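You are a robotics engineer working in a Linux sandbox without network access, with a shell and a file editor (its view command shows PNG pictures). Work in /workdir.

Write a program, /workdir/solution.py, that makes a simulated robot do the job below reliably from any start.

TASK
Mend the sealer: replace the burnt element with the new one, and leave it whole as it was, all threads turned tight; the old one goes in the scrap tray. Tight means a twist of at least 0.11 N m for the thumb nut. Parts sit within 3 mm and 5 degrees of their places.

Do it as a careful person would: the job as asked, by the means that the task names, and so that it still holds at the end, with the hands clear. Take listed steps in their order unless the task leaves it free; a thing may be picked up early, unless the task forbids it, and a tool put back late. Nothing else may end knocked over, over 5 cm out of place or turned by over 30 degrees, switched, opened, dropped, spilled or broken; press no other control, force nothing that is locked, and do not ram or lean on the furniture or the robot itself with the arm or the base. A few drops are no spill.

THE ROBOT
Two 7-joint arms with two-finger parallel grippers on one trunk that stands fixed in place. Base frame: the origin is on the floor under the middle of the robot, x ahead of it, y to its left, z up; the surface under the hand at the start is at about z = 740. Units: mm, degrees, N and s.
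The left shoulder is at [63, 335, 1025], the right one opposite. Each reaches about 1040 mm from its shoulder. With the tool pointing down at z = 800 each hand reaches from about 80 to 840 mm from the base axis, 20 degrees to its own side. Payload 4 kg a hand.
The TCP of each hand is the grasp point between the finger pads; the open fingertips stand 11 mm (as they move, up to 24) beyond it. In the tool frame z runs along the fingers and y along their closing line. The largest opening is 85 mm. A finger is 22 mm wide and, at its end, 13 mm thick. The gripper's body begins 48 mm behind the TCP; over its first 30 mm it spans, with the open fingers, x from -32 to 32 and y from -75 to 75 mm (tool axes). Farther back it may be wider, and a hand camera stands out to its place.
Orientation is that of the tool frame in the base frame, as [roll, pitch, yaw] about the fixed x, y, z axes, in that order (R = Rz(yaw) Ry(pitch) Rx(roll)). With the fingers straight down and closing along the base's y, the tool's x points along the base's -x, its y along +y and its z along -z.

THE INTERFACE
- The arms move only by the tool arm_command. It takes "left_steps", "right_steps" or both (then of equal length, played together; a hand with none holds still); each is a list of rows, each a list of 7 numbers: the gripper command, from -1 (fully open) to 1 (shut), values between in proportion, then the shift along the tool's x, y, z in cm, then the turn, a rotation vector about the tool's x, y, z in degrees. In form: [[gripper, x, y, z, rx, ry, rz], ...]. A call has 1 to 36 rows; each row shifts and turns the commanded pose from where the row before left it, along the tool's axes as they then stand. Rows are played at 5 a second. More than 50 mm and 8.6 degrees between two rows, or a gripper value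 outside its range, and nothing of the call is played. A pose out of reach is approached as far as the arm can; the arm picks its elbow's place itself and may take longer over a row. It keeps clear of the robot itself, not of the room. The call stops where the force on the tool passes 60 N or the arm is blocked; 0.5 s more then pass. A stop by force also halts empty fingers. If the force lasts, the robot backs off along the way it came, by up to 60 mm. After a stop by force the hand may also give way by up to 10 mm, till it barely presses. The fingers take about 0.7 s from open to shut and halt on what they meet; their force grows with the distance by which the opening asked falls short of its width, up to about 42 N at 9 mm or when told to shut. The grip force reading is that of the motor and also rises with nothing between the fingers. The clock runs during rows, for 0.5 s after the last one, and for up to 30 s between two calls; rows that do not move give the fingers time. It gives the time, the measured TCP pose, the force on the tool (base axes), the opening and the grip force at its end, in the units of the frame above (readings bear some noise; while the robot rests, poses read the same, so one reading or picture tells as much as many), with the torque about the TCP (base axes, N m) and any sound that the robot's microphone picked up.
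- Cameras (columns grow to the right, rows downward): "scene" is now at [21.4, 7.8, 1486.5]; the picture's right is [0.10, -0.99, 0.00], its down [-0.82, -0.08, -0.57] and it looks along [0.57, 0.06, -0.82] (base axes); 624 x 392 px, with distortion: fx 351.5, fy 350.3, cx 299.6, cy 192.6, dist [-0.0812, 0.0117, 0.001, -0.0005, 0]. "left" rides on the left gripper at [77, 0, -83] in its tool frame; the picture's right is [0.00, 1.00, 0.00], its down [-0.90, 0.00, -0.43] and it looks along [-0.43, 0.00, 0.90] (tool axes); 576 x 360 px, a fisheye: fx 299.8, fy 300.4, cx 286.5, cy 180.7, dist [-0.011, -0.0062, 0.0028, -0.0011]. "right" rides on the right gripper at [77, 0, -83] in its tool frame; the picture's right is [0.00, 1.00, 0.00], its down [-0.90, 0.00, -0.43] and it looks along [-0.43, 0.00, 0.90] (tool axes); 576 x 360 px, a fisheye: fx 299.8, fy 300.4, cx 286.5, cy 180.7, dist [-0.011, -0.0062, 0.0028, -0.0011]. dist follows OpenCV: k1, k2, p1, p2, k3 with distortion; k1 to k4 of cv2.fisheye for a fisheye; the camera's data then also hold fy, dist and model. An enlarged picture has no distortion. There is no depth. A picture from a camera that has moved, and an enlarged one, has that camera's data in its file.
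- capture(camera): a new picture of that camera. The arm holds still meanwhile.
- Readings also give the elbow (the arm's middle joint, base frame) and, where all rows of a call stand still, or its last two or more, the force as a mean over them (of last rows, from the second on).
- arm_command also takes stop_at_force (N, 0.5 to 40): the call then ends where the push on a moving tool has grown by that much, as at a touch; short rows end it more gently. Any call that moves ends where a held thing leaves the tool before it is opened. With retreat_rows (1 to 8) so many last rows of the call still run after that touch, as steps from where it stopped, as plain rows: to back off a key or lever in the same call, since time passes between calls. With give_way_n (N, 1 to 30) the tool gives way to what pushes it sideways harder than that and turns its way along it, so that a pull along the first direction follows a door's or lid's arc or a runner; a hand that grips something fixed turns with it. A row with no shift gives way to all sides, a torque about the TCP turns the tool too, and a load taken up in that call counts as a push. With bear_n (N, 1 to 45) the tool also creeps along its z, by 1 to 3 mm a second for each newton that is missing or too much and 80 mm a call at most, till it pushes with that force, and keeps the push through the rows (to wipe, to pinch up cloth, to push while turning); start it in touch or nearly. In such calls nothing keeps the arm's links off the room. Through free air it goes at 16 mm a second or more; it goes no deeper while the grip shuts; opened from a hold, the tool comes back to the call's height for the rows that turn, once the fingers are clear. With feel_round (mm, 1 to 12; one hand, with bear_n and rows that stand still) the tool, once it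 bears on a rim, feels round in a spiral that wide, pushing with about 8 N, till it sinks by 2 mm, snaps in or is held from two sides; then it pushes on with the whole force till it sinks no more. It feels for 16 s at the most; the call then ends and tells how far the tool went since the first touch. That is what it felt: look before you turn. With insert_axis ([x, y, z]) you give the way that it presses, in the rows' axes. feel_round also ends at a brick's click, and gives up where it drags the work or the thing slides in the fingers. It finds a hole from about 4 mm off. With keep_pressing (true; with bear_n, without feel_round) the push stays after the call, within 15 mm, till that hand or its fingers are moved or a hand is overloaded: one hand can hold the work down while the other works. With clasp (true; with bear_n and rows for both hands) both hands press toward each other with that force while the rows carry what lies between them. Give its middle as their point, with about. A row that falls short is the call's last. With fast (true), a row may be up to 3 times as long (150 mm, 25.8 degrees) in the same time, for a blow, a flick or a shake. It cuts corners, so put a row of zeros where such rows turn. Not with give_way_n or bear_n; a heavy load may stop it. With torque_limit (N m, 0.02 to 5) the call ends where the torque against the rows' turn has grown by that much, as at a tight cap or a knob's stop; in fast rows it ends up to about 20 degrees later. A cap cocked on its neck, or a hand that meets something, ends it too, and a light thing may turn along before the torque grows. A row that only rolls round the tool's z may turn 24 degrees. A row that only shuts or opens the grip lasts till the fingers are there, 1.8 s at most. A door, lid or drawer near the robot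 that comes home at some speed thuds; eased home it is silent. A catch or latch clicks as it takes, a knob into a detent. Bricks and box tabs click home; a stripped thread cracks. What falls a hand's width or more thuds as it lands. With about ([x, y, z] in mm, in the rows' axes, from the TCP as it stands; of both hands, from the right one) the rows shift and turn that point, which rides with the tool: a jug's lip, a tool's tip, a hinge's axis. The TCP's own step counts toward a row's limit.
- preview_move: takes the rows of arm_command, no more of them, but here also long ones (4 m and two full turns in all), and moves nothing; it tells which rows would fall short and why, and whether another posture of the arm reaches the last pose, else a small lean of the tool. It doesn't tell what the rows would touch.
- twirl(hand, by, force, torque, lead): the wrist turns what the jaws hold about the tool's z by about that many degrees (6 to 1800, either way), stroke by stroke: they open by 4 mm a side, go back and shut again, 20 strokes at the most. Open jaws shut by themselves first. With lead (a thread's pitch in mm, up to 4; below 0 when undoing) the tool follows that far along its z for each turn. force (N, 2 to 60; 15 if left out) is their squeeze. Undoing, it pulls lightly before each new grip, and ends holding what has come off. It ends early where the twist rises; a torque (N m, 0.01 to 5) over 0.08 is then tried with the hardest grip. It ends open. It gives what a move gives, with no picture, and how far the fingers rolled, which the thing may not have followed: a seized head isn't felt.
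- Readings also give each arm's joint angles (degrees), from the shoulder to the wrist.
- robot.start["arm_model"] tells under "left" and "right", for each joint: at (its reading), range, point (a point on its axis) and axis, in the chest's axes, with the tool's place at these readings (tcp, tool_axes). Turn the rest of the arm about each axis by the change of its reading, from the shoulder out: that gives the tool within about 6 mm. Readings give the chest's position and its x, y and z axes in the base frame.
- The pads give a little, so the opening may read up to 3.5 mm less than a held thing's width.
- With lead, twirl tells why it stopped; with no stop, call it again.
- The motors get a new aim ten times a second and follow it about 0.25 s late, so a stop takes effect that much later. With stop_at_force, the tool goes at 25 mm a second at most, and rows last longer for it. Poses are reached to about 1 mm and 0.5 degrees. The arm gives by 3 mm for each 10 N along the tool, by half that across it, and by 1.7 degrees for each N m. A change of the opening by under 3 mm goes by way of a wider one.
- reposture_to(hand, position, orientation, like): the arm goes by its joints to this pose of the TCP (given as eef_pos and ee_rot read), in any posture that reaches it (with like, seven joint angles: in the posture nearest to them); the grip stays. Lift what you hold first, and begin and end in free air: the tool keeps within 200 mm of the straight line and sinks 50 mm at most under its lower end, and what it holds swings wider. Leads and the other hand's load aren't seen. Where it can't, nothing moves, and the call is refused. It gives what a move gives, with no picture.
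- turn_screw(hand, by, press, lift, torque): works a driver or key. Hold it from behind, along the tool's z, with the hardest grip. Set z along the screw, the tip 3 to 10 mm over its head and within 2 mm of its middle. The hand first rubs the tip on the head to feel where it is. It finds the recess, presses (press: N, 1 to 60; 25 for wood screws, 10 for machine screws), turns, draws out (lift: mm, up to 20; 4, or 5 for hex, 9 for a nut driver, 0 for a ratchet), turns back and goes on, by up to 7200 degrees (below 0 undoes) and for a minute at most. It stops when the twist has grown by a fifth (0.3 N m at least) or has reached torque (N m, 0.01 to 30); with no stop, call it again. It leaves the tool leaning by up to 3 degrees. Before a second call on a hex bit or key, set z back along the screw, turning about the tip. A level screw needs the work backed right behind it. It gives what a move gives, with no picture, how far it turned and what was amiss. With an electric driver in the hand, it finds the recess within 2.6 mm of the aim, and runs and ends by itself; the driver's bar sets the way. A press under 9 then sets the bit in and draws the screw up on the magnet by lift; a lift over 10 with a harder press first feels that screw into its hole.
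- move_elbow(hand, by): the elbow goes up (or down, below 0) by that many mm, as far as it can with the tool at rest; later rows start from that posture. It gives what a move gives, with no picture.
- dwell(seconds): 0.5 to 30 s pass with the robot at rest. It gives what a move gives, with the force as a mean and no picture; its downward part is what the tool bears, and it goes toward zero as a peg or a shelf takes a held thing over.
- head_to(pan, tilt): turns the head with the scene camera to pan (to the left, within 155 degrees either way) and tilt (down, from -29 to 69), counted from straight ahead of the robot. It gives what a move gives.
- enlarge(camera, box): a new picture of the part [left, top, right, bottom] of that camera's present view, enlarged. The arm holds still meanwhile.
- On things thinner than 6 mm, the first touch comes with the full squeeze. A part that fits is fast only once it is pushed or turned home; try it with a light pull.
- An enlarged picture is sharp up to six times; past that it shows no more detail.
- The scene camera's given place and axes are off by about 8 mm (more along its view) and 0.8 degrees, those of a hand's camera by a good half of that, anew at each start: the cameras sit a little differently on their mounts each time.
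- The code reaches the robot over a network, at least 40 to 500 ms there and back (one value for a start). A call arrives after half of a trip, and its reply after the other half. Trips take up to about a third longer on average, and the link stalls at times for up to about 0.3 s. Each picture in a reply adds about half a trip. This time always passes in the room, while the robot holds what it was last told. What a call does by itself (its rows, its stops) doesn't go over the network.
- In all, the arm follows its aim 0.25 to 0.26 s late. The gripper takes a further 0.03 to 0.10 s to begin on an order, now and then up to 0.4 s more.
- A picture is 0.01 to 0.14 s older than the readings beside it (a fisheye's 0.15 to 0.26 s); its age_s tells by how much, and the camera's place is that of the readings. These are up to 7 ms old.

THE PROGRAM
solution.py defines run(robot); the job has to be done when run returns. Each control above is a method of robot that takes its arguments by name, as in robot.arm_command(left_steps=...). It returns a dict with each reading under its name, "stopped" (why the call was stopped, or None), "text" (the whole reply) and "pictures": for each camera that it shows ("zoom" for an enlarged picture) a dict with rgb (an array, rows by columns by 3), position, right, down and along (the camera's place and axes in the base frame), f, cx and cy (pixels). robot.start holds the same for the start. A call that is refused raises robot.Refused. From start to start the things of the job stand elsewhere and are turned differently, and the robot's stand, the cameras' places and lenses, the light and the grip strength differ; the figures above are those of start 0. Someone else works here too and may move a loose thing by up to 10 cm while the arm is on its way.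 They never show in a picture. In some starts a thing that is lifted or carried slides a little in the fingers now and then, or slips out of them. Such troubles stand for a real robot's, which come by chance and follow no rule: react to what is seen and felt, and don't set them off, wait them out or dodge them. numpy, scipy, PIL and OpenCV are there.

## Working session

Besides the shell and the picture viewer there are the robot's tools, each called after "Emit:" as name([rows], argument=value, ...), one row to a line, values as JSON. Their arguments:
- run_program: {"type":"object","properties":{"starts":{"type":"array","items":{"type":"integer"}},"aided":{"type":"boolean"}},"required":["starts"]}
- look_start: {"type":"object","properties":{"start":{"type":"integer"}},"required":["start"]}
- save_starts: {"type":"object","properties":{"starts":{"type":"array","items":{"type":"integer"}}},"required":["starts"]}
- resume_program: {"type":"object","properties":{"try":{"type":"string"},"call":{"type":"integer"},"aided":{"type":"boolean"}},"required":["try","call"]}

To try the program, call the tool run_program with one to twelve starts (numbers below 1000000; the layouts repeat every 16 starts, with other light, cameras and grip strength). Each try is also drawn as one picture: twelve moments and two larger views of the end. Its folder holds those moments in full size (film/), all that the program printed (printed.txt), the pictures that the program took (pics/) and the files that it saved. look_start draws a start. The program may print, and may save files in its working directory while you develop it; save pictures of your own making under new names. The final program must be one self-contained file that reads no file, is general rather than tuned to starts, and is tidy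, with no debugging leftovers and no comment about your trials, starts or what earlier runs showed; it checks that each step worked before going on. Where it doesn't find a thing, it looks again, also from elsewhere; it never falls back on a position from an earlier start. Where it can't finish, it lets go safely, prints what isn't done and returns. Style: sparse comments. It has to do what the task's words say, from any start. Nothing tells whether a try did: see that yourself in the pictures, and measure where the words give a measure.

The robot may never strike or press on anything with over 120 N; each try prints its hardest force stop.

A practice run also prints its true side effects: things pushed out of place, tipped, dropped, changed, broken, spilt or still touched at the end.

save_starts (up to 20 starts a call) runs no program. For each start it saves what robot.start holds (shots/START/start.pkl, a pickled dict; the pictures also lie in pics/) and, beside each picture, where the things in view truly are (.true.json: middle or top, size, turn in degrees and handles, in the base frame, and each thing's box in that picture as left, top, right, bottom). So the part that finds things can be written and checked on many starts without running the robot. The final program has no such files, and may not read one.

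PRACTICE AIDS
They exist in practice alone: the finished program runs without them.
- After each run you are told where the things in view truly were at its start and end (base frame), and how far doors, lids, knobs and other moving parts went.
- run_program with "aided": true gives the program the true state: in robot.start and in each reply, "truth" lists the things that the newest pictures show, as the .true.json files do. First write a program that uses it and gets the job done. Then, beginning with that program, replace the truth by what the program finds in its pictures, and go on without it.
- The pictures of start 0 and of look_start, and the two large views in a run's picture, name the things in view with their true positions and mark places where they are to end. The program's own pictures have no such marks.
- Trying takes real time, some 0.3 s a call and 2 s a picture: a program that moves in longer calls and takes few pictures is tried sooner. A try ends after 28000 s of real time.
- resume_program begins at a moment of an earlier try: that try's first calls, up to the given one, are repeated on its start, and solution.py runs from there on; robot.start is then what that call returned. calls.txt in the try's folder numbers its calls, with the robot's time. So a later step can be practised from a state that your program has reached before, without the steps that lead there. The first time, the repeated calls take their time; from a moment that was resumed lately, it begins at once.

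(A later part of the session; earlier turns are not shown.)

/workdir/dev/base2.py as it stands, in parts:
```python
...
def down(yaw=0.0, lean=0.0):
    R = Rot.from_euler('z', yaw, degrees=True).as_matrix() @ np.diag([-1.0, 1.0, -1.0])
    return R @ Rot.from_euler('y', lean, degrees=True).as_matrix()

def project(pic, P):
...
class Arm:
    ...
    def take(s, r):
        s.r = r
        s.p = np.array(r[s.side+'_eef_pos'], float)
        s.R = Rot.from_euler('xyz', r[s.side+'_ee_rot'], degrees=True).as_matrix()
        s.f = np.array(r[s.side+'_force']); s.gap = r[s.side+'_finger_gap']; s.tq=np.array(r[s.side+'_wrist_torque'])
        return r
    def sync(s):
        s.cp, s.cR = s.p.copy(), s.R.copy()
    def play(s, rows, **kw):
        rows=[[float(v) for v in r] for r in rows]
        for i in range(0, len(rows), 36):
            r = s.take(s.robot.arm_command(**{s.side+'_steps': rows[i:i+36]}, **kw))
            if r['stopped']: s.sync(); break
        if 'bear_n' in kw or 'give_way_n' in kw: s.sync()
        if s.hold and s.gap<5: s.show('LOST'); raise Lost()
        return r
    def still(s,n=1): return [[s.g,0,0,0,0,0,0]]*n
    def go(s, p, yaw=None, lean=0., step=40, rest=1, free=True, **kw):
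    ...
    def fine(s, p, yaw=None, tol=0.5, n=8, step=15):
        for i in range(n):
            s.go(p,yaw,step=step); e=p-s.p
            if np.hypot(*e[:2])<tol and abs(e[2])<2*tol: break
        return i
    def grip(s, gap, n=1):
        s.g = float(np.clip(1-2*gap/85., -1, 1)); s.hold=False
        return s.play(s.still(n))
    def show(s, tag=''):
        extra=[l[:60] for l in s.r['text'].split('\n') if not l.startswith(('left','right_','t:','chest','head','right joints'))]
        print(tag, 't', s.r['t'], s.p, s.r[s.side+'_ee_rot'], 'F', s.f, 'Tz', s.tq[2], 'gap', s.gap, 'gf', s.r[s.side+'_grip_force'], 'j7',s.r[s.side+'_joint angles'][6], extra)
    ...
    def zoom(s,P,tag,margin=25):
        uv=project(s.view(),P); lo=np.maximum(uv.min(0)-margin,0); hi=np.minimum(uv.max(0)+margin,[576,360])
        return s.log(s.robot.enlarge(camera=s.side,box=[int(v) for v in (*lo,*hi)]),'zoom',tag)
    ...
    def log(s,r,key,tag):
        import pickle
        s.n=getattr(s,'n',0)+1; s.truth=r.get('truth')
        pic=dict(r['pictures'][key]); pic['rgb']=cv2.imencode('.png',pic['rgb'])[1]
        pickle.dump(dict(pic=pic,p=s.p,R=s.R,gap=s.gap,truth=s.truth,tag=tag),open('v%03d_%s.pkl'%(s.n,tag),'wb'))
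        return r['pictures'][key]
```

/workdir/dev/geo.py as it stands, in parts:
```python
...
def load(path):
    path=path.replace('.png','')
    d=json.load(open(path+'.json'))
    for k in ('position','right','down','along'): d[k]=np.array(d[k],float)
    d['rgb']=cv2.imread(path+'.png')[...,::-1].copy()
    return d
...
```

```bash
cd /workdir; grep -n -A14 "thumb nut" runs/008_start9/printed.txt | head -12 | cut -c1-700; ls runs/008_start9 | tr '\n' ' '; cat > dev/pk.py <<'EOF'
import pickle, cv2, glob, numpy as np
def ld(f):
    d=pickle.load(open(f,'rb')); d['pic']['rgb']=cv2.imdecode(d['pic']['rgb'],1); d['file']=f; return d
def mont(ims,cols,out,size=None,labels=None):
    if size: ims=[cv2.resize(i,None,fx=size/max(i.shape[:2]),fy=size/max(i.shape[:2]),interpolation=cv2.INTER_AREA) for i in ims]
    h=max(i.shape[0] for i in ims); w=max(i.shape[1] for i in ims)
    W=np.zeros((h*((len(ims)+cols-1)//cols),w*cols,3),np.uint8)
    for k,i in enumerate(ims):
        i=np.ascontiguousarray(i)
        if labels:
            cv2.putText(i,labels[k],(3,12),0,0.42,(0,0,0),3); cv2.putText(i,labels[k],(3,12),0,0.42,(255,255,0),1)
        W[h*(k//cols):h*(k//cols)+i.shape[0],w*(k%cols):w*(k%cols)+i.shape[1]]=i
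    cv2.imwrite(out,W[...,::-1])
if __name__=='__main__':
    import sys
    fs=sys.argv[4:]
    mont([ld(f)['pic']['rgb'] for f in fs],int(sys.argv[2]),sys.argv[1],int(sys.argv[3]),[f.split('/')[-2][4:]+'/'+f.split('/')[-1][:-4] for f in fs])
EOF
python3 dev/pk.py /tmp/a.png 5 380 runs/008_start9/v*_{over,cal0,cal1,cal2,cal3,cal4,cover_on,held_cover,old_on,bare,new1,place_new,new_on,cover_table,end}.pkl runs/008_start6/v*{held_clip,grip_clip}.pkl 2>&1 | tail -3
```

```text
15:{'name': 'thumb nut', 'centre': [375.0, -170.0, 747.0], 'size': [19.0, 19.0, 15.0], 'yaw': 4.0, 'tilt': 0, 'foot_top_z': [740.0, 755.0]}
16-nut touch t 508.0 [ 483.7 -164.1  847.5] [179.8, 0.0, -44.9] F [-0.7  0.   1.5] Tz 0.02 gap 17.8 gf 42.9 j7 -75.9 ['stops so far: 1, the hardest at 62 N', 'stopped in row 5 (right hand): the force on the tool changed']
17-feel t 516.0 [ 482.8 -164.4  848. ] [-178.7, -0.5, -44.8] F [ 0.4  0.  -0.2] Tz -0.01 gap 17.8 gf 43.1 j7 -75.5 ['the right tool went since the first touch: [-1.2, -0.4, 0.3]', 'stops so far: 1, the hardest at 62 N', 'stopped in row 5 (right hand): it sank and bears again, or i']
18-pull t 518.7 [ 483.9 -163.9  847.6] [-179.4, 1.2, -134.8] F [ 4.3  2.  -8. ] Tz -0.01 gap 17.8 gf 42.7 j7 -119.3 ['stops so far: 1, the hardest at 62 N']
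19-stroke 0 t 524.5 [ 483.2 -164.5  847.7] [-179.6, 1.4, -134.9] F [ 1.7 -1.3  2.1] Tz -0.01 gap 17.8 gf 6.7 j7 -120.2 ['stops so far: 1, the hardest at 62 N']
20-stroke 10 t 575.8 [ 484.  -163.9  843.5] [-179.6, 1.4, -134.9] F [ 2.5 -0.1 -0.8] Tz -0.01 gap 17.8 gf 8.4 j7 -119.9 ['stops so far: 1, the hardest at 62 N']
21-seat 23 t 641.1 [ 483.7 -165.2  837.8] [-178.7, 0.6, -77.7] F [ 1.7 -1.5  0.5] Tz 0.05 gap 17.6 gf 11.7 j7 -91.9 ['stops so far: 1, the hardest at 62 N', 'stopped in row 3 (right hand): the torque grew by the amount']
22-tw 0 -72.9 0.02 17.4 False | tw 1 -75.6 0.1 17.4 False | tw 2 -78.8 0.08 17.4 False | tw 3 -81.4 0.07 17.4 False | tw 4 -84.7 0.08 17.4 False | tw 5 -87.5 0.04 17.4 False | tw 6 -90.5 0.09 17.4 False | tw 7 -93.6 0.1 17.4 False | tw 8 -96.4 0.13 17.4 False | tw 9 -99.4 0.15 18.0 False | tw 10 -102.4 0.26 18.0 False | 
23:{'name': 'thumb nut', 'centre': [373.0, 10.0, 747.0], 'size': [19.0, 19.0, 15.0], 'yaw': -69.0, 'tilt': 0, 'foot_top_z': [740.0, 755.0]}
24-nut touch t 703.8 [478.   36.5 845.7] [178.7, 0.0, -45.0] F [-2.  -1.9  1. ] Tz -0.02 gap 17.6 gf 42.7 j7 -85.6 ['stops so far: 2, the hardest at 62 N', 'stopped in row 4 (right hand): the force on the tool changed']
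25-feel t 721.1 [472.9  37.5 844.5] [179.5, -0.2, -44.5] F [-0.7 -2.9  8.2] Tz 0.04 gap 17.6 gf 42.5 j7 -85.3 ['the right tool went since the first touch: [-5.3, 0.9, -1.3]', 'stops so far: 2, the hardest at 62 N']
26-pull t 723.9 [471.9  38.2 844. ] [179.8, -0.8, -135.4] F [-0.9  0.   4.6] Tz -0.02 gap 17.6 gf 42.8 j7 -139.9 ['stops so far: 2, the hardest at 62 N']
calls.txt film film.png pics printed.txt solution.py v001_over.pkl v002_cal0.pkl v003_cal1.pkl v004_cal2.pkl v005_cal3.pkl v006_cal4.pkl v007_clip_on.pkl v008_grip_clip.pkl v009_held_clip.pkl v010_held_clip.pkl v011_clip_table.pkl v012_clip_on.pkl v013_grip_clip.pkl v014_held_clip.pkl v015_held_clip.pkl v016_clip_table.pkl v017_cover_on.pkl v018_grip_cover.pkl v019_held_cover.pkl v020_held_cover.pkl v021_over2.pkl v022_nut_on.pkl v023_grip_nut.pkl v024_held_nut.pkl v025_held_nut.pkl v026_nut_table.pkl v027_nut_on.pkl v028_grip_nut.pkl v029_held_nut.pkl v030_held_nut.pkl v031_nut_table.pkl v032_old_on.pkl v033_grip_old.pkl v034_held_old.pkl v035_totray.pkl v036_held_elem.pkl v037_over3.pkl v038_bare.pkl v039_new0.pkl v040_new1.pkl v041_grip_new.pkl v042_held_new.pkl v043_place_new.pkl v044_place_new_raw.pkl v045_seated_new.pkl v046_new_on.pkl v047_nut_table.pkl v048_grip_nut.pkl v049_place_nut.pkl v050_nut_table.pkl v051_grip_nut.pkl v052_place_nut.pkl v053_cover_table.pkl v054_grip_cover.pkl v055_place_cover.pkl v056_cover_back.pkl v057_clip_table.pkl v058_grip_clip.pkl v059_place_clip.pkl v060_clip_table.pkl v061_grip_clip.pkl v062_place_clip.pkl v063_end.pkl 
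```

View /tmp/a.png

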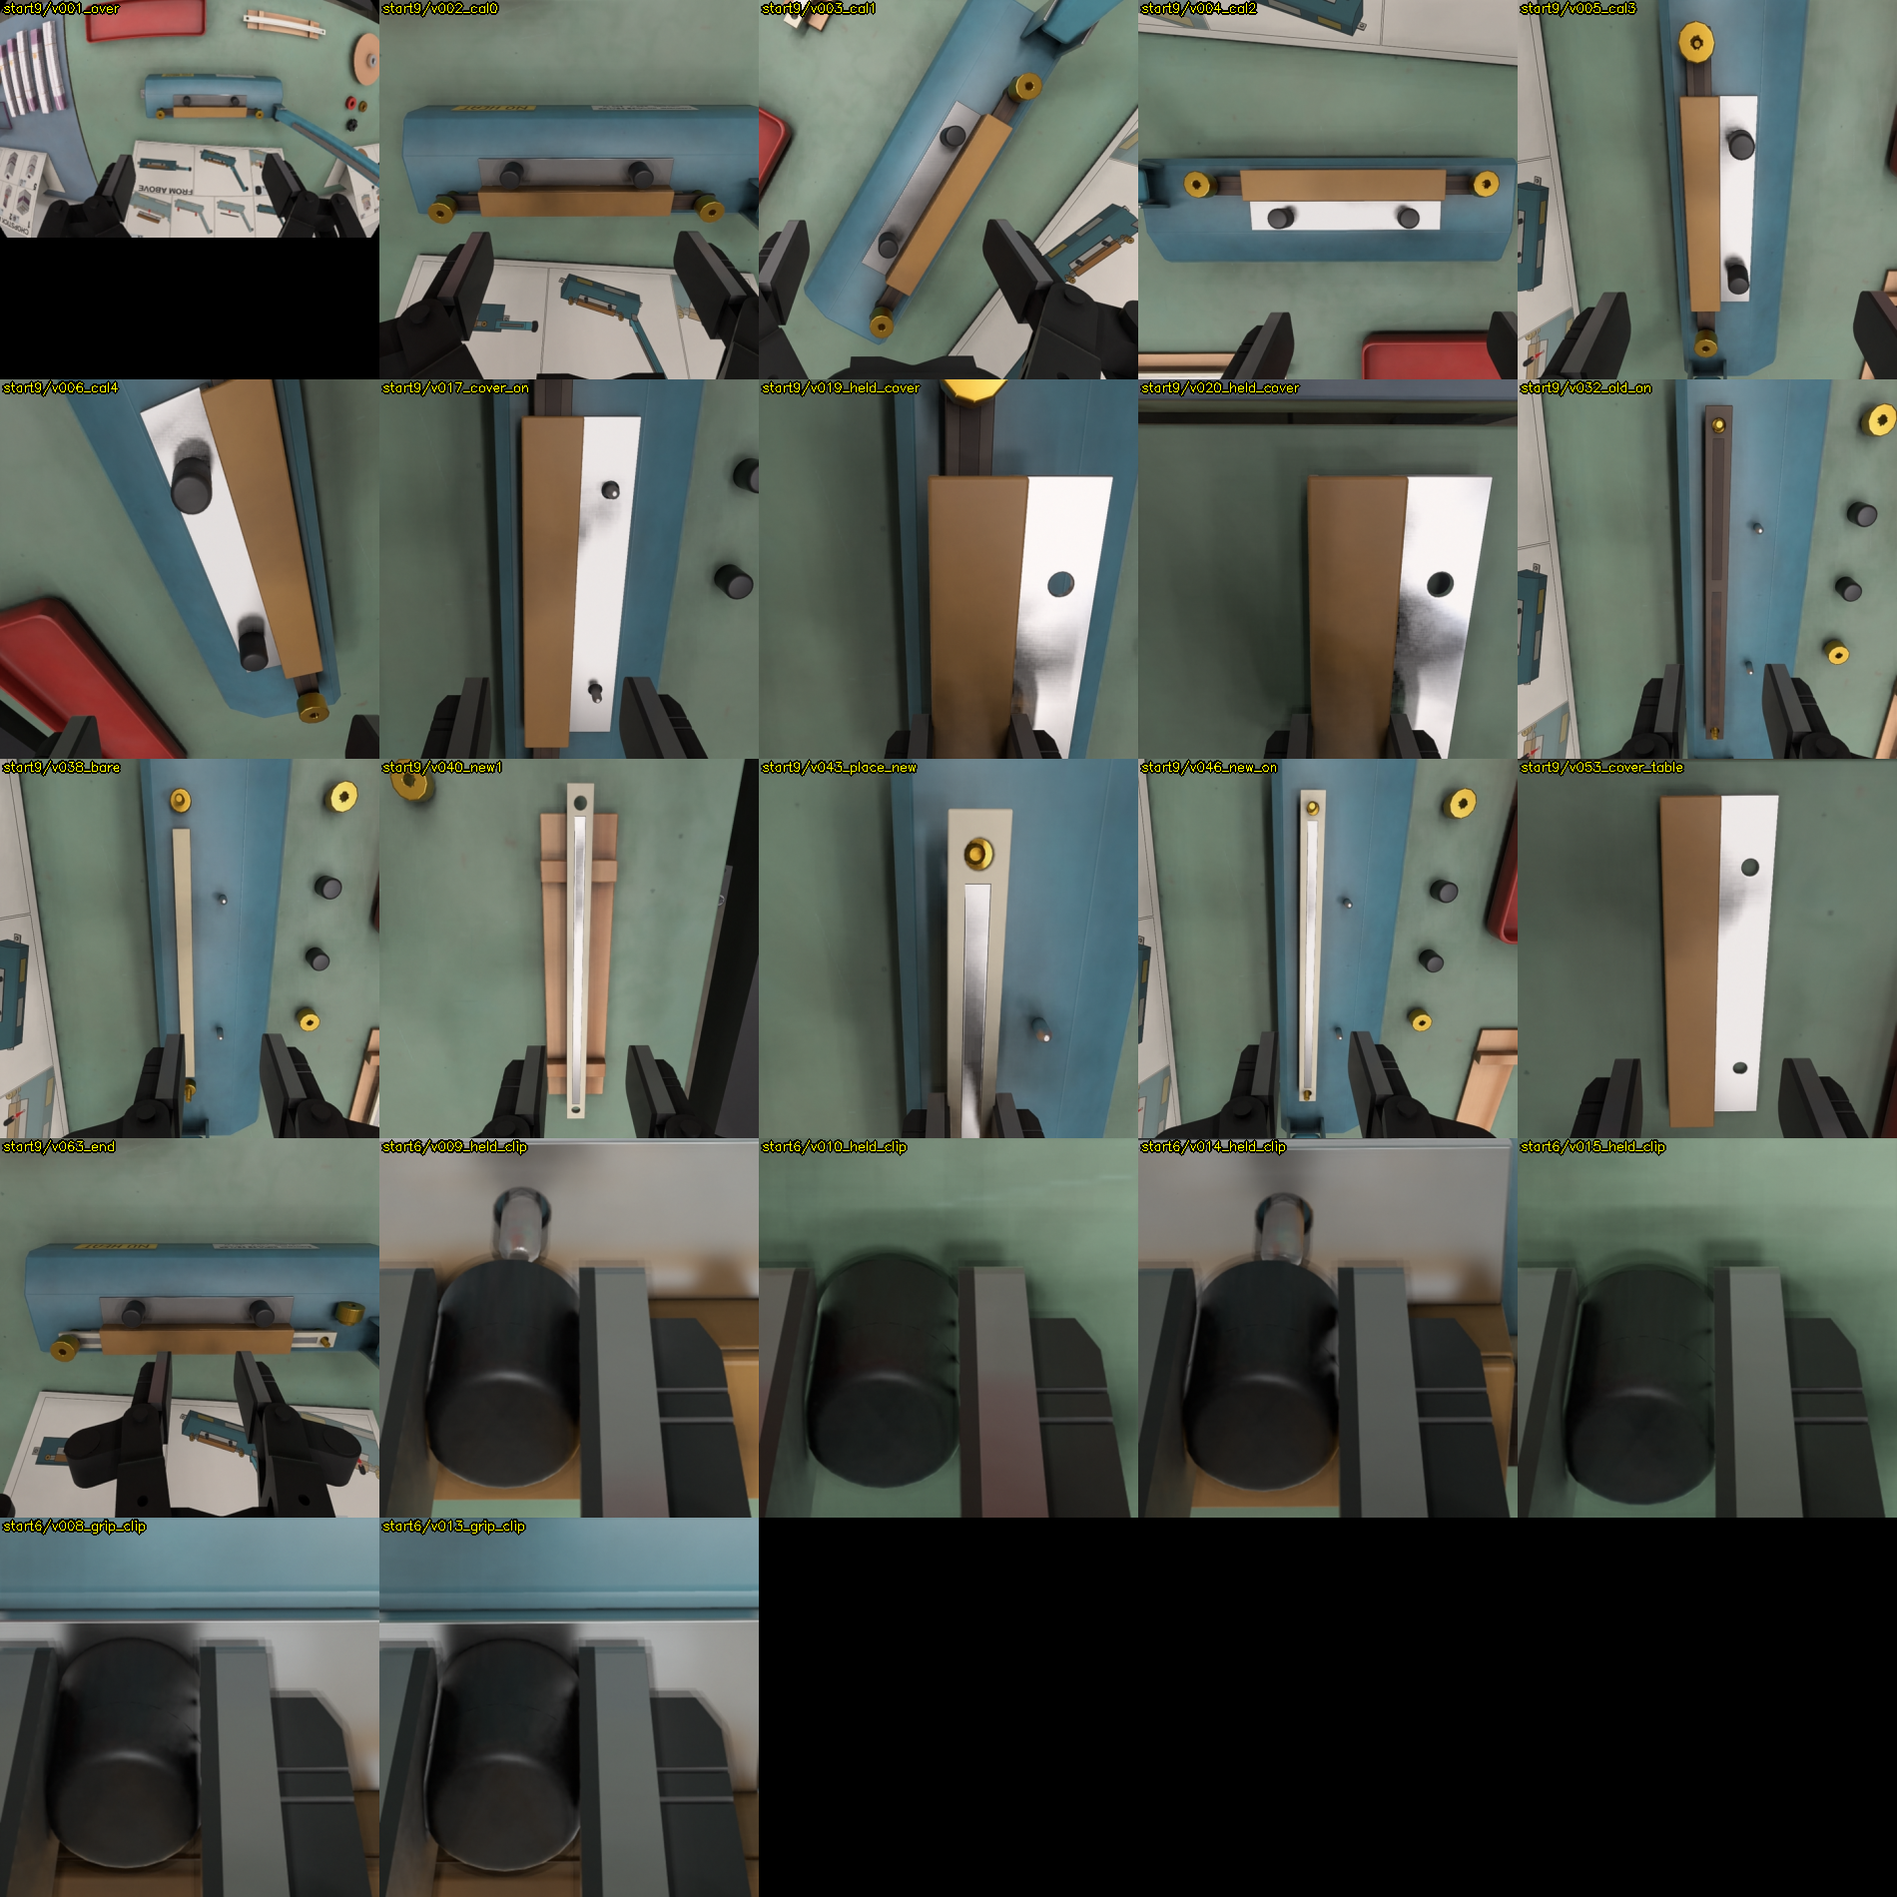

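```bash
cd /workdir; cat dev/base2.py > solution.py; cat >> solution.py <<'EOF'

def run(robot):
    import sys; out=sys.stdout; sys.stdout=open('log.txt','w')
    try: work(robot)
    finally: sys.stdout.close(); sys.stdout=out
def work(robot):
    np.set_printoptions(precision=1,suppress=True,linewidth=200)
    L, R = Arm(robot,'left'), Arm(robot,'right')
    C=np.array([t for t in robot.start['truth'] if t['name']=='burnt element'][0]['centre'])*[1,1,0]; V=lambda x,y,z: C+[x,y,z]
    L.go([150,560,1150],80)
    G=lambda gap: 1-2*gap/85
    def find(name,near):
        c=[t for t in R.truth if t['name']==name and 'centre' in t]
        t=min(c,key=lambda t:np.linalg.norm(np.array(t['centre'])-near)); print(name,np.array(t['centre'])-C,t['yaw'],t['tilt']); return np.array(t['centre']),t
    def held(tag): R.zoom([R.p+R.R@[0,0,16]],tag,45)
    def up(z): R.go([*R.cp[:2],z],lean=R.lean,step=15)
    def over(p,yaw,z): R.go([*p[:2],z],yaw)
    def grab(p,yaw):
        R.go(p+[0,0,14],yaw,step=15); R.fine(p,yaw,step=5); R.grip(0,2); R.hold=True
    def setdown(p,yaw,zt,tag):
        over(p,yaw,R.cp[2]); R.go([*p[:2],zt+8],step=20)
        R.go([*p[:2],zt-5],step=2,stop_at_force=3,free=False); R.grip(R.gap+14); up(zt+45)
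    def tip(name,W,r,h,lying):
        R.grip(r*2+16); R.go(W+[0,0,830],-90); R.zoom([W+[0,0,749]],'look',60); P,t=find(name,W+[0,0,749])
        if lying is None: T=P*[1,1,0]+[0,0,740+9.0+1]; l0,l1=55,-35; T=T+[0,0.,0]
        else: T=P*[1,1,0]+[0,0,740+7.6]; l0,l1=-35,55
        D=down(-90,l0); X=down(-90)[:,0]
        if lying is None: T=T+X*(r-6.3-1)
        else: T=T+X*(8.5-h/2)
        p=T-24*D[:,2]
        R.go(p-40*D[:,2],-90,l0); R.zoom([P],'tilted',50); R.go(p-8*D[:,2],-90,l0,step=10); R.go(p,-90,l0,step=2,stop_at_force=4); R.show('at'); R.grip(0,2); R.hold=True; R.show('grip'); held('tipgrip')
        up(R.cp[2]+30); D=down(-90,l1); T=W+[0,0,740+18]; R.go(T+[0,0,25]-24*D[:,2],-90,l1); R.go(T-24*D[:,2],-90,l1,step=10); held('tipheld'); robot.capture(camera='scene')
        R.go(T-24*D[:,2]-[0,0,16],-90,l1,step=2,stop_at_force=3,free=False); R.show('set'); print('tip z',(R.p+24*R.R[:,2])[2]); R.grip(r*2+16); R.go(R.cp-40*D[:,2],-90,l1,step=10)
        R.go(W+[0,0,830],-90); R.zoom([W+[0,0,749]],'after',60); P,t=find(name,W+[0,0,749]); return P
    def both(name,W,r,h):
        P=tip(name,W,r,h,None)
        for yaw in (-90,-180,-270):
            R.go(P*[1,1,0]+[0,0,810],yaw); R.zoom([P],'lying',35)
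        tip(name,W,r,h,1); tip(name,W,r,h,None)
    R.grip(34); over(V(-25,-50,0),0,870); grab(V(-25,-50,828.5),0); R.go(R.cp+[0,0,25],step=3)
    W=V(-100,-270,0); setdown(W+[0,0,0],-90,767.5,'clip')
    try: both('cover clip',W,8,18)
    except Lost: R.grip(40)
    up(880); R.grip(32); y=-104
    over(V(0,y,0),-270,880); R.go(V(0,y,850),step=15); R.fine(V(0,y,836.5),step=5); R.grip(0,2)
    def curve(n,d):
        for i in range(n):
            R.play([[1,0,0,0,0,0,d/2]]*2+R.still(2)); a=R.tq[2]; R.take(robot.dwell(seconds=0.5))
            print('%.1f:%.2f/%.2f:%.1f%s'%(R.r['right_ee_rot'][2],a,R.tq[2],R.gap,'!' if 'heard' in R.r['text'] else ''),end=' ')
        print()
    curve(8,-3); curve(10,3); R.zoom([V(0,y,820)],'n',40); find('thumb nut',V(0,y,818))
    if C[0]>560:
        curve(16,3); R.zoom([V(0,y,820)],'n',40); find('thumb nut',V(0,y,818)); R.show()
    R.grip(28); R.sync(); R.yaw=(R.r['right_ee_rot'][2]-180)%360-360
    R.go(V(0,y,836.5),-315); o=G(28); a=22.5
    for i in range(34):
        rows=[[1,0,0,0,0,0,0]]+[[1,0,0,0,0,0,-a]]*4+[[1,0,0,-0.3,0,0,0]]+[[1,0,0,0,0,0,0]]*2
        if i: rows=[[1,0,0,0.3-0.02,0,0,0],[1,0,0,0,0,0,0],[o,0,0,0,0,0,0]]+[[o,0,0,0,0,0,a]]*4+[[o,0,0,0,0,0,0]]+rows
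        R.play(rows)
        if R.f[2]>-2.5:
            R.play([[1,0,0,-0.3,0,0,0]]+[[1,0,0,0,0,0,0]]*2)
            if R.f[2]>-2.5: break
            R.play([[1,0,0,0.3,0,0,0]])
    R.show('off %d'%i); R.g=1; R.yaw=-225; R.sync(); R.hold=True; up(862)
    W=V(-30,-290,0); setdown(W,-90,766.5,'nut')
    try: both('thumb nut',W,9.5,15)
    except Lost: R.grip(40)
    up(900); R.go([450,0,1000],0); L.go([420,330,1150],60);L.go([400,220,1150],60)
    for gap,yaw in ((18,0),(36,0),(36,-90)):
        R.go([450,-50,1000],yaw); R.grip(gap); s=robot.capture(camera='scene')['pictures']['scene']
        u,v=project(s,R.p+[0,0,70])[0]; R.log(robot.enlarge(camera='scene',box=[max(0,int(u-100)),max(0,int(v-70)),int(u+100),int(v+70)]),'zoom','hand')
EOF
```

```text
(no output)
```

Emit:
run_program(starts=[2,15], aided=true)

```text
start 2: the program ran to its end; ended at 410 s after 231 calls; force stops 0; side effects: none; picture: runs/009_start2/film.png
truly, at the start (base frame, mm): new element middle [285.0, 125.0, 756.0], turned -90.0 degrees; element cover middle [472.0, -60.0, 805.0], turned -90.0 degrees; thumb nut middle [484.0, 44.0, 818.0], turned -90.0 degrees; cover clip middle [459.0, -10.0, 810.0], turned -90.0 degrees; thumb nut middle [484.0, -164.0, 818.0], turned -90.0 degrees; cover clip middle [459.0, -110.0, 810.0], turned -90.0 degrees; burnt element middle [484.0, -60.0, 808.0], turned -90.0 degrees; scrap tray top [285.0, -205.0, 744.0], turned -90.0 degrees; scrap tray middle [285.0, -205.0, 752.0], turned -90.0 degrees
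truly, at the end (base frame, mm): new element middle [285.0, 125.0, 756.0], turned -90.0 degrees; element cover middle [472.0, -60.0, 805.0], turned -90.0 degrees; thumb nut middle [484.0, 44.0, 818.0], turned -90.0 degrees; cover clip middle [459.0, -10.0, 810.0], turned -90.0 degrees; thumb nut middle [454.0, -353.0, 749.0], turned -179.0 degrees; cover clip middle [385.0, -331.0, 748.0], turned 179.0 degrees; burnt element middle [484.0, -60.0, 808.0], turned -90.0 degrees; scrap tray top [285.0, -205.0, 744.0], turned -90.0 degrees; leaflet middle [688.0, -151.0, 873.0], turned -92.0 degrees; scrap tray middle [285.0, -205.0, 752.0], turned -90.0 degrees; brake collar middle [475.0, 405.0, 748.0], turned -90.0 degrees

start 15: the program ran to its end; ended at 465 s after 266 calls; force stops 0; side effects: none; picture: runs/009_start15/film.png
truly, at the start (base frame, mm): new element middle [435.0, 225.0, 756.0], turned -90.0 degrees; element cover middle [622.0, 40.0, 805.0], turned -90.0 degrees; thumb nut middle [634.0, 144.0, 818.0], turned -90.0 degrees; cover clip middle [609.0, 90.0, 810.0], turned -90.0 degrees; thumb nut middle [634.0, -64.0, 818.0], turned -90.0 degrees; cover clip middle [609.0, -10.0, 810.0], turned -90.0 degrees; burnt element middle [634.0, 40.0, 808.0], turned -90.0 degrees; scrap tray top [435.0, -105.0, 744.0], turned -90.0 degrees; scrap tray middle [435.0, -105.0, 752.0], turned -90.0 degrees
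truly, at the end (base frame, mm): new element middle [435.0, 225.0, 756.0], turned -90.0 degrees; element cover middle [622.0, 40.0, 805.0], turned -90.0 degrees; thumb nut middle [634.0, 144.0, 818.0], turned -90.0 degrees; cover clip middle [609.0, 90.0, 810.0], turned -90.0 degrees; thumb nut middle [604.0, -252.0, 749.0], turned -180.0 degrees; cover clip middle [535.0, -231.0, 748.0], turned -179.0 degrees; burnt element middle [634.0, 40.0, 808.0], turned -90.0 degrees; scrap tray top [435.0, -105.0, 744.0], turned -90.0 degrees; scrap tray middle [435.0, -105.0, 752.0], turned -90.0 degrees; leaflet middle [780.0, -46.0, 873.0], turned -85.0 degrees; chopstick bundle middle [524.0, -358.0, 752.0], turned -89.0 degrees; chopstick bundle middle [533.0, -414.0, 752.0], turned -91.0 degrees
```

```bash
cd /workdir; cat runs/009*/log.txt | cut -c1-420 | sed 's/stopped in row//'
```

```text
cover clip [ -99. -269.  749.] 180.0 0
at t 32.8 [ 533.9 -247.   764.5] [-179.7, -55.3, 89.7] F [ 0.3  0.1 -0.5] Tz 0.01 gap 32.0 gf 0.0 j7 139.3 []
grip t 34.2 [ 533.9 -247.1  764.4] [-179.7, -55.3, 89.7] F [ 0.5  0.4 -0.5] Tz 0.01 gap 15.6 gf 44.4 j7 139.3 []
set t 43.1 [ 532.9 -216.3  766.8] [179.9, 35.1, 90.0] F [ 0.5  0.3 -0.2] Tz 0.01 gap 15.6 gf 43.9 j7 57.2 [' 7 (right hand): the force on the tool changed']
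tip z 747.1644366885105
cover clip [ -97. -272.  748.] -179.0 89
cover clip [ -97. -272.  748.] -179.0 89
at t 68.9 [ 537.2 -218.9  766.9] [-179.9, 35.1, 90.1] F [ 0.  -0.6 -0.2] Tz -0.02 gap 32.5 gf 0.1 j7 57.9 []
grip t 70.4 [ 537.2 -218.9  767. ] [-179.9, 34.6, 90.1] F [ 0.6  0.2 -1.1] Tz 0.01 gap 15.9 gf 43.5 j7 58.1 []
set t 79.2 [ 534.5 -250.   762.8] [179.9, -54.9, 90.0] F [0.  0.6 0.3] Tz -0.01 gap 15.9 gf 43.6 j7 139.3 [' 7 (right hand): the force on the tool changed']
tip z 748.9998949697499
cover clip [ -99. -272.  749.] -161.0 0
cover clip [ -99. -272.  749.] -161.0 0
at t 93.2 [ 534.2 -251.2  763.1] [-179.6, -55.2, 89.7] F [ 0.5  0.7 -0.1] Tz 0.02 gap 32.6 gf 0.0 j7 139.0 []
grip t 94.7 [ 534.4 -251.2  764. ] [-179.6, -55.3, 89.7] F [-0.5  0.2  1.8] Tz 0.01 gap 15.6 gf 43.8 j7 139.0 []
set t 103.7 [ 533.8 -215.8  767.3] [179.9, 35.1, 89.9] F [0.2 0.6 0.8] Tz -0.01 gap 15.6 gf 43.2 j7 56.5 [' 8 (right hand): the force on the tool changed']
tip z 747.6644366885105
cover clip [ -99. -271.  748.] -179.0 89
-86.8:0.01/-0.01:18.7 -84.1:-0.01/0.01:18.7 -80.9:-0.02/-0.02:18.7 -78.1:0.03/-0.03:18.7 -75.1:-0.01/0.00:18.7 -72.2:-0.01/-0.01:18.7 -69.0:-0.03/0.01:18.7 -65.9:-0.01/0.00:18.7 
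-68.8:-0.01/0.03:18.7 -72.0:0.01/0.00:18.7 -74.8:0.06/0.01:18.7 -77.8:0.03/-0.01:18.7 -80.8:0.03/0.03:18.7 -83.9:0.03/0.03:18.7 -87.1:0.02/0.00:18.7 -90.0:0.05/0.00:18.7 -92.8:0.02/0.06:18.7 -96.1:0.06/0.02:18.7 
thumb nut [   0. -104.  818.] -95.0 0
-98.7:0.06/0.04:18.7 -101.9:0.08/0.06:18.7 -104.9:0.07/0.03:18.7 -108.0:0.06/-0.03:18.7 -110.9:0.07/-0.09:18.7 -113.9:0.01/-0.06:18.7 -117.0:0.05/-0.02:18.4 -119.8:-0.02/-0.05:18.1 -123.0:-0.03/0.00:18.1 -125.9:0.10/0.06:17.6 -128.8:-0.03/-0.02:17.6 -131.8:0.14/-0.04:17.6 -134.9:0.07/0.04:17.6 -137.8:0.21/0.07:17.6 -140.9:0.10/0.14:17.6 -143.8:0.11/0.13:17.6 
thumb nut [   0. -104.  818.] -120.0 0
 t 214.3 [634.7 -63.5 837. ] [-179.9, 0.1, -143.8] F [ 0.7 -0.9  0. ] Tz 0.13 gap 17.6 gf 43.8 j7 -141.9 []
off 24 t 348.5 [633.7 -64.1 847.8] [-179.8, 0.1, -45.0] F [-0.7 -0.3 -0.2] Tz -0.01 gap 17.7 gf 43.9 j7 -73.7 []
thumb nut [ -30. -290.  747.] 112.0 0
at t 369.5 [ 603.3 -267.6  763.7] [179.9, -55.1, 90.1] F [-0.2 -0.8 -0.5] Tz 0.06 gap 35.7 gf 0.0 j7 97.3 []
grip t 371.0 [ 603.6 -267.6  764.1] [179.9, -54.8, 90.1] F [-0.3  0.1 -0.2] Tz 0.02 gap 17.6 gf 43.2 j7 97.0 []
set t 379.7 [ 604.2 -236.8  769. ] [-179.7, 35.0, 90.1] F [ 0.3  0.4 -0.1] Tz 0.01 gap 17.6 gf 43.8 j7 38.1 [' 6 (right hand): the force on the tool changed']
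tip z 749.3406204266693
thumb nut [ -30. -293.  749.] -180.0 90
thumb nut [ -30. -293.  749.] -180.0 90
at t 405.9 [ 604.2 -236.8  768.3] [179.9, 34.8, 90.0] F [ 0.   0.8 -0.4] Tz -0.03 gap 35.6 gf 0.1 j7 38.1 [' 6 (right hand): the force on the tool changed']
grip t 407.3 [ 604.1 -236.9  768.4] [179.9, 34.8, 89.9] F [0.2 0.4 0. ] Tz 0.01 gap 17.5 gf 43.5 j7 38.1 []
set t 416.1 [ 604.5 -269.3  763.5] [-179.9, -55.0, 89.8] F [-1.2 -0.1  0.4] Tz 0.02 gap 17.5 gf 43.8 j7 98.8 [' 7 (right hand): the force on the tool changed']
tip z 749.7341864941345
thumb nut [ -29. -290.  747.] 112.0 0
thumb nut [ -29. -290.  747.] 112.0 0
at t 429.9 [ 605.4 -267.   763.3] [179.7, -55.0, 90.2] F [ 0.4 -0.5  0.5] Tz 0.01 gap 35.4 gf 0.1 j7 99.2 []
grip t 431.4 [ 605.6 -267.4  763.4] [-179.7, -55.0, 89.7] F [0.8 0.7 0.3] Tz 0.01 gap 17.9 gf 44.1 j7 99.0 []
set t 440.0 [ 604.  -237.   769.6] [-179.9, 35.3, 89.9] F [-0.4 -2.3 -0.2] Tz -0.03 gap 17.9 gf 43.8 j7 39.4 [' 6 (right hand): the force on the tool changed']
tip z 750.0127276712358
thumb nut [ -30. -292.  749.] -180.0 90
cover clip [-100. -270.  749.] -180.0 0
at t 32.3 [ 384.  -348.4  763.9] [-179.7, -54.7, 90.0] F [ 0.8  0.  -0.7] Tz 0.03 gap 31.4 gf 0.0 j7 160.6 []
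grip t 33.7 [ 384.1 -348.5  764. ] [-179.7, -54.7, 90.0] F [-1.2 -0.5 -0.6] Tz 0.0 gap 15.4 gf 40.8 j7 160.6 []
set t 42.4 [ 383.9 -316.1  766.8] [179.8, 35.1, 89.7] F [ 0.  -0.4  1.1] Tz -0.03 gap 15.4 gf 40.9 j7 65.0 [' 7 (right hand): the force on the tool changed']
tip z 747.1645264085528
cover clip [-104. -271.  748.] 180.0 89
cover clip [-104. -271.  748.] 180.0 89
at t 67.6 [ 381.1 -317.5  766.8] [-179.9, 34.9, 89.9] F [ 0.7  0.1 -0.7] Tz 0.04 gap 31.5 gf 0.1 j7 64.9 []
grip t 69.0 [ 381.2 -317.4  766.8] [-179.9, 34.9, 89.9] F [-1.1  0.   0.8] Tz -0.01 gap 15.8 gf 40.6 j7 64.9 []
set t 77.7 [ 383.8 -349.6  763. ] [180.0, -55.0, 90.1] F [ 0.8 -0.6  0.2] Tz 0.0 gap 15.8 gf 40.2 j7 157.1 [' 7 (right hand): the force on the tool changed']
tip z 749.2341655275749
cover clip [-100. -272.  749.] 146.0 0
cover clip [-100. -272.  749.] 146.0 0
at t 91.4 [ 384.5 -351.3  763.6] [-179.6, -55.1, 89.7] F [-0.6  0.2 -0.2] Tz 0.05 gap 31.6 gf 0.0 j7 156.5 []
grip t 92.8 [ 384.5 -351.4  763.6] [-179.6, -55.1, 89.7] F [ 0.5 -1.  -0.2] Tz -0.03 gap 15.4 gf 40.8 j7 156.5 []
set t 101.4 [ 383.7 -315.6  767.5] [179.7, 35.3, 89.7] F [0.3 1.5 0.5] Tz -0.01 gap 15.4 gf 41.0 j7 61.3 [' 7 (right hand): the force on the tool changed']
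tip z 747.9129663359678
cover clip [ -99. -271.  748.] 179.0 89
-87.0:-0.03/-0.04:18.9 -83.9:-0.03/-0.03:18.9 -81.1:-0.03/-0.02:18.9 -78.1:0.01/-0.03:18.9 -75.3:0.00/-0.02:18.9 -71.9:0.01/0.01:18.9 -68.8:-0.02/-0.01:18.9 -66.1:-0.04/-0.02:18.9 
-68.7:0.00/-0.04:18.9 -71.9:0.07/0.03:18.9 -75.0:0.04/0.01:18.9 -77.6:0.02/0.03:18.9 -80.9:0.02/-0.02:18.9 -83.8:0.01/0.02:18.9 -86.9:0.01/0.05:18.9 -89.9:0.04/0.02:18.9 -92.8:0.07/0.08:18.9 -95.9:0.07/0.01:18.9 
thumb nut [   0. -104.  818.] -95.0 0
off 24 t 297.5 [ 483.9 -164.7  846.6] [179.9, -0.2, -45.2] F [ 0.   0.7 -1. ] Tz -0.04 gap 17.6 gf 40.8 j7 -65.1 []
thumb nut [ -29. -290.  747.] 113.0 0
at t 318.0 [ 454.7 -368.   763.6] [-179.5, -54.8, 89.6] F [ 0.4 -0.6  0.3] Tz 0.03 gap 34.6 gf 0.1 j7 113.3 []
grip t 319.4 [ 454.7 -368.1  763.7] [179.6, -54.8, 90.3] F [-0.9 -1.1  0.1] Tz 0.03 gap 17.6 gf 40.9 j7 113.6 []
set t 328.1 [ 454.2 -336.7  768.7] [180.0, 34.8, 90.3] F [ 0.1  0.4 -0.4] Tz -0.01 gap 17.6 gf 41.0 j7 26.5 [' 7 (right hand): the force on the tool changed']
tip z 748.9924189807912
thumb nut [ -30. -292.  749.] 180.0 90
thumb nut [ -30. -292.  749.] 180.0 90
at t 353.1 [ 454.8 -335.7  769.3] [179.9, 34.9, 90.1] F [0.1 0.8 0.6] Tz -0.03 gap 35.7 gf 0.1 j7 27.9 [' 5 (right hand): the force on the tool changed']
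grip t 354.5 [ 454.8 -335.6  769.5] [179.9, 34.9, 90.1] F [0.8 0.2 0.9] Tz 0.0 gap 17.8 gf 40.9 j7 27.9 []
set t 362.9 [ 454.6 -369.8  764.1] [-179.6, -55.0, 89.5] F [-0.6  0.7  0. ] Tz 0.03 gap 17.8 gf 40.3 j7 115.9 [' 6 (right hand): the force on the tool changed']
tip z 750.3345009912507
thumb nut [ -30. -289.  747.] 112.0 0
thumb nut [ -30. -289.  747.] 112.0 0
at t 376.4 [ 453.9 -366.3  763.6] [-179.7, -55.1, 89.8] F [ 0.1 -0.2  0.2] Tz 0.0 gap 35.4 gf 0.1 j7 115.9 []
grip t 377.8 [ 454.  -366.4  763.8] [-179.7, -55.1, 89.8] F [-0.7 -0.3 -0.8] Tz -0.01 gap 17.6 gf 41.2 j7 115.9 []
set t 386.2 [ 453.7 -336.9  769. ] [179.9, 34.8, 89.9] F [ 0.4  0.4 -0.3] Tz -0.01 gap 17.6 gf 41.2 j7 28.6 [' 6 (right hand): the force on the tool changed']
tip z 749.2924489971459
thumb nut [ -30. -293.  749.] -179.0 90
```

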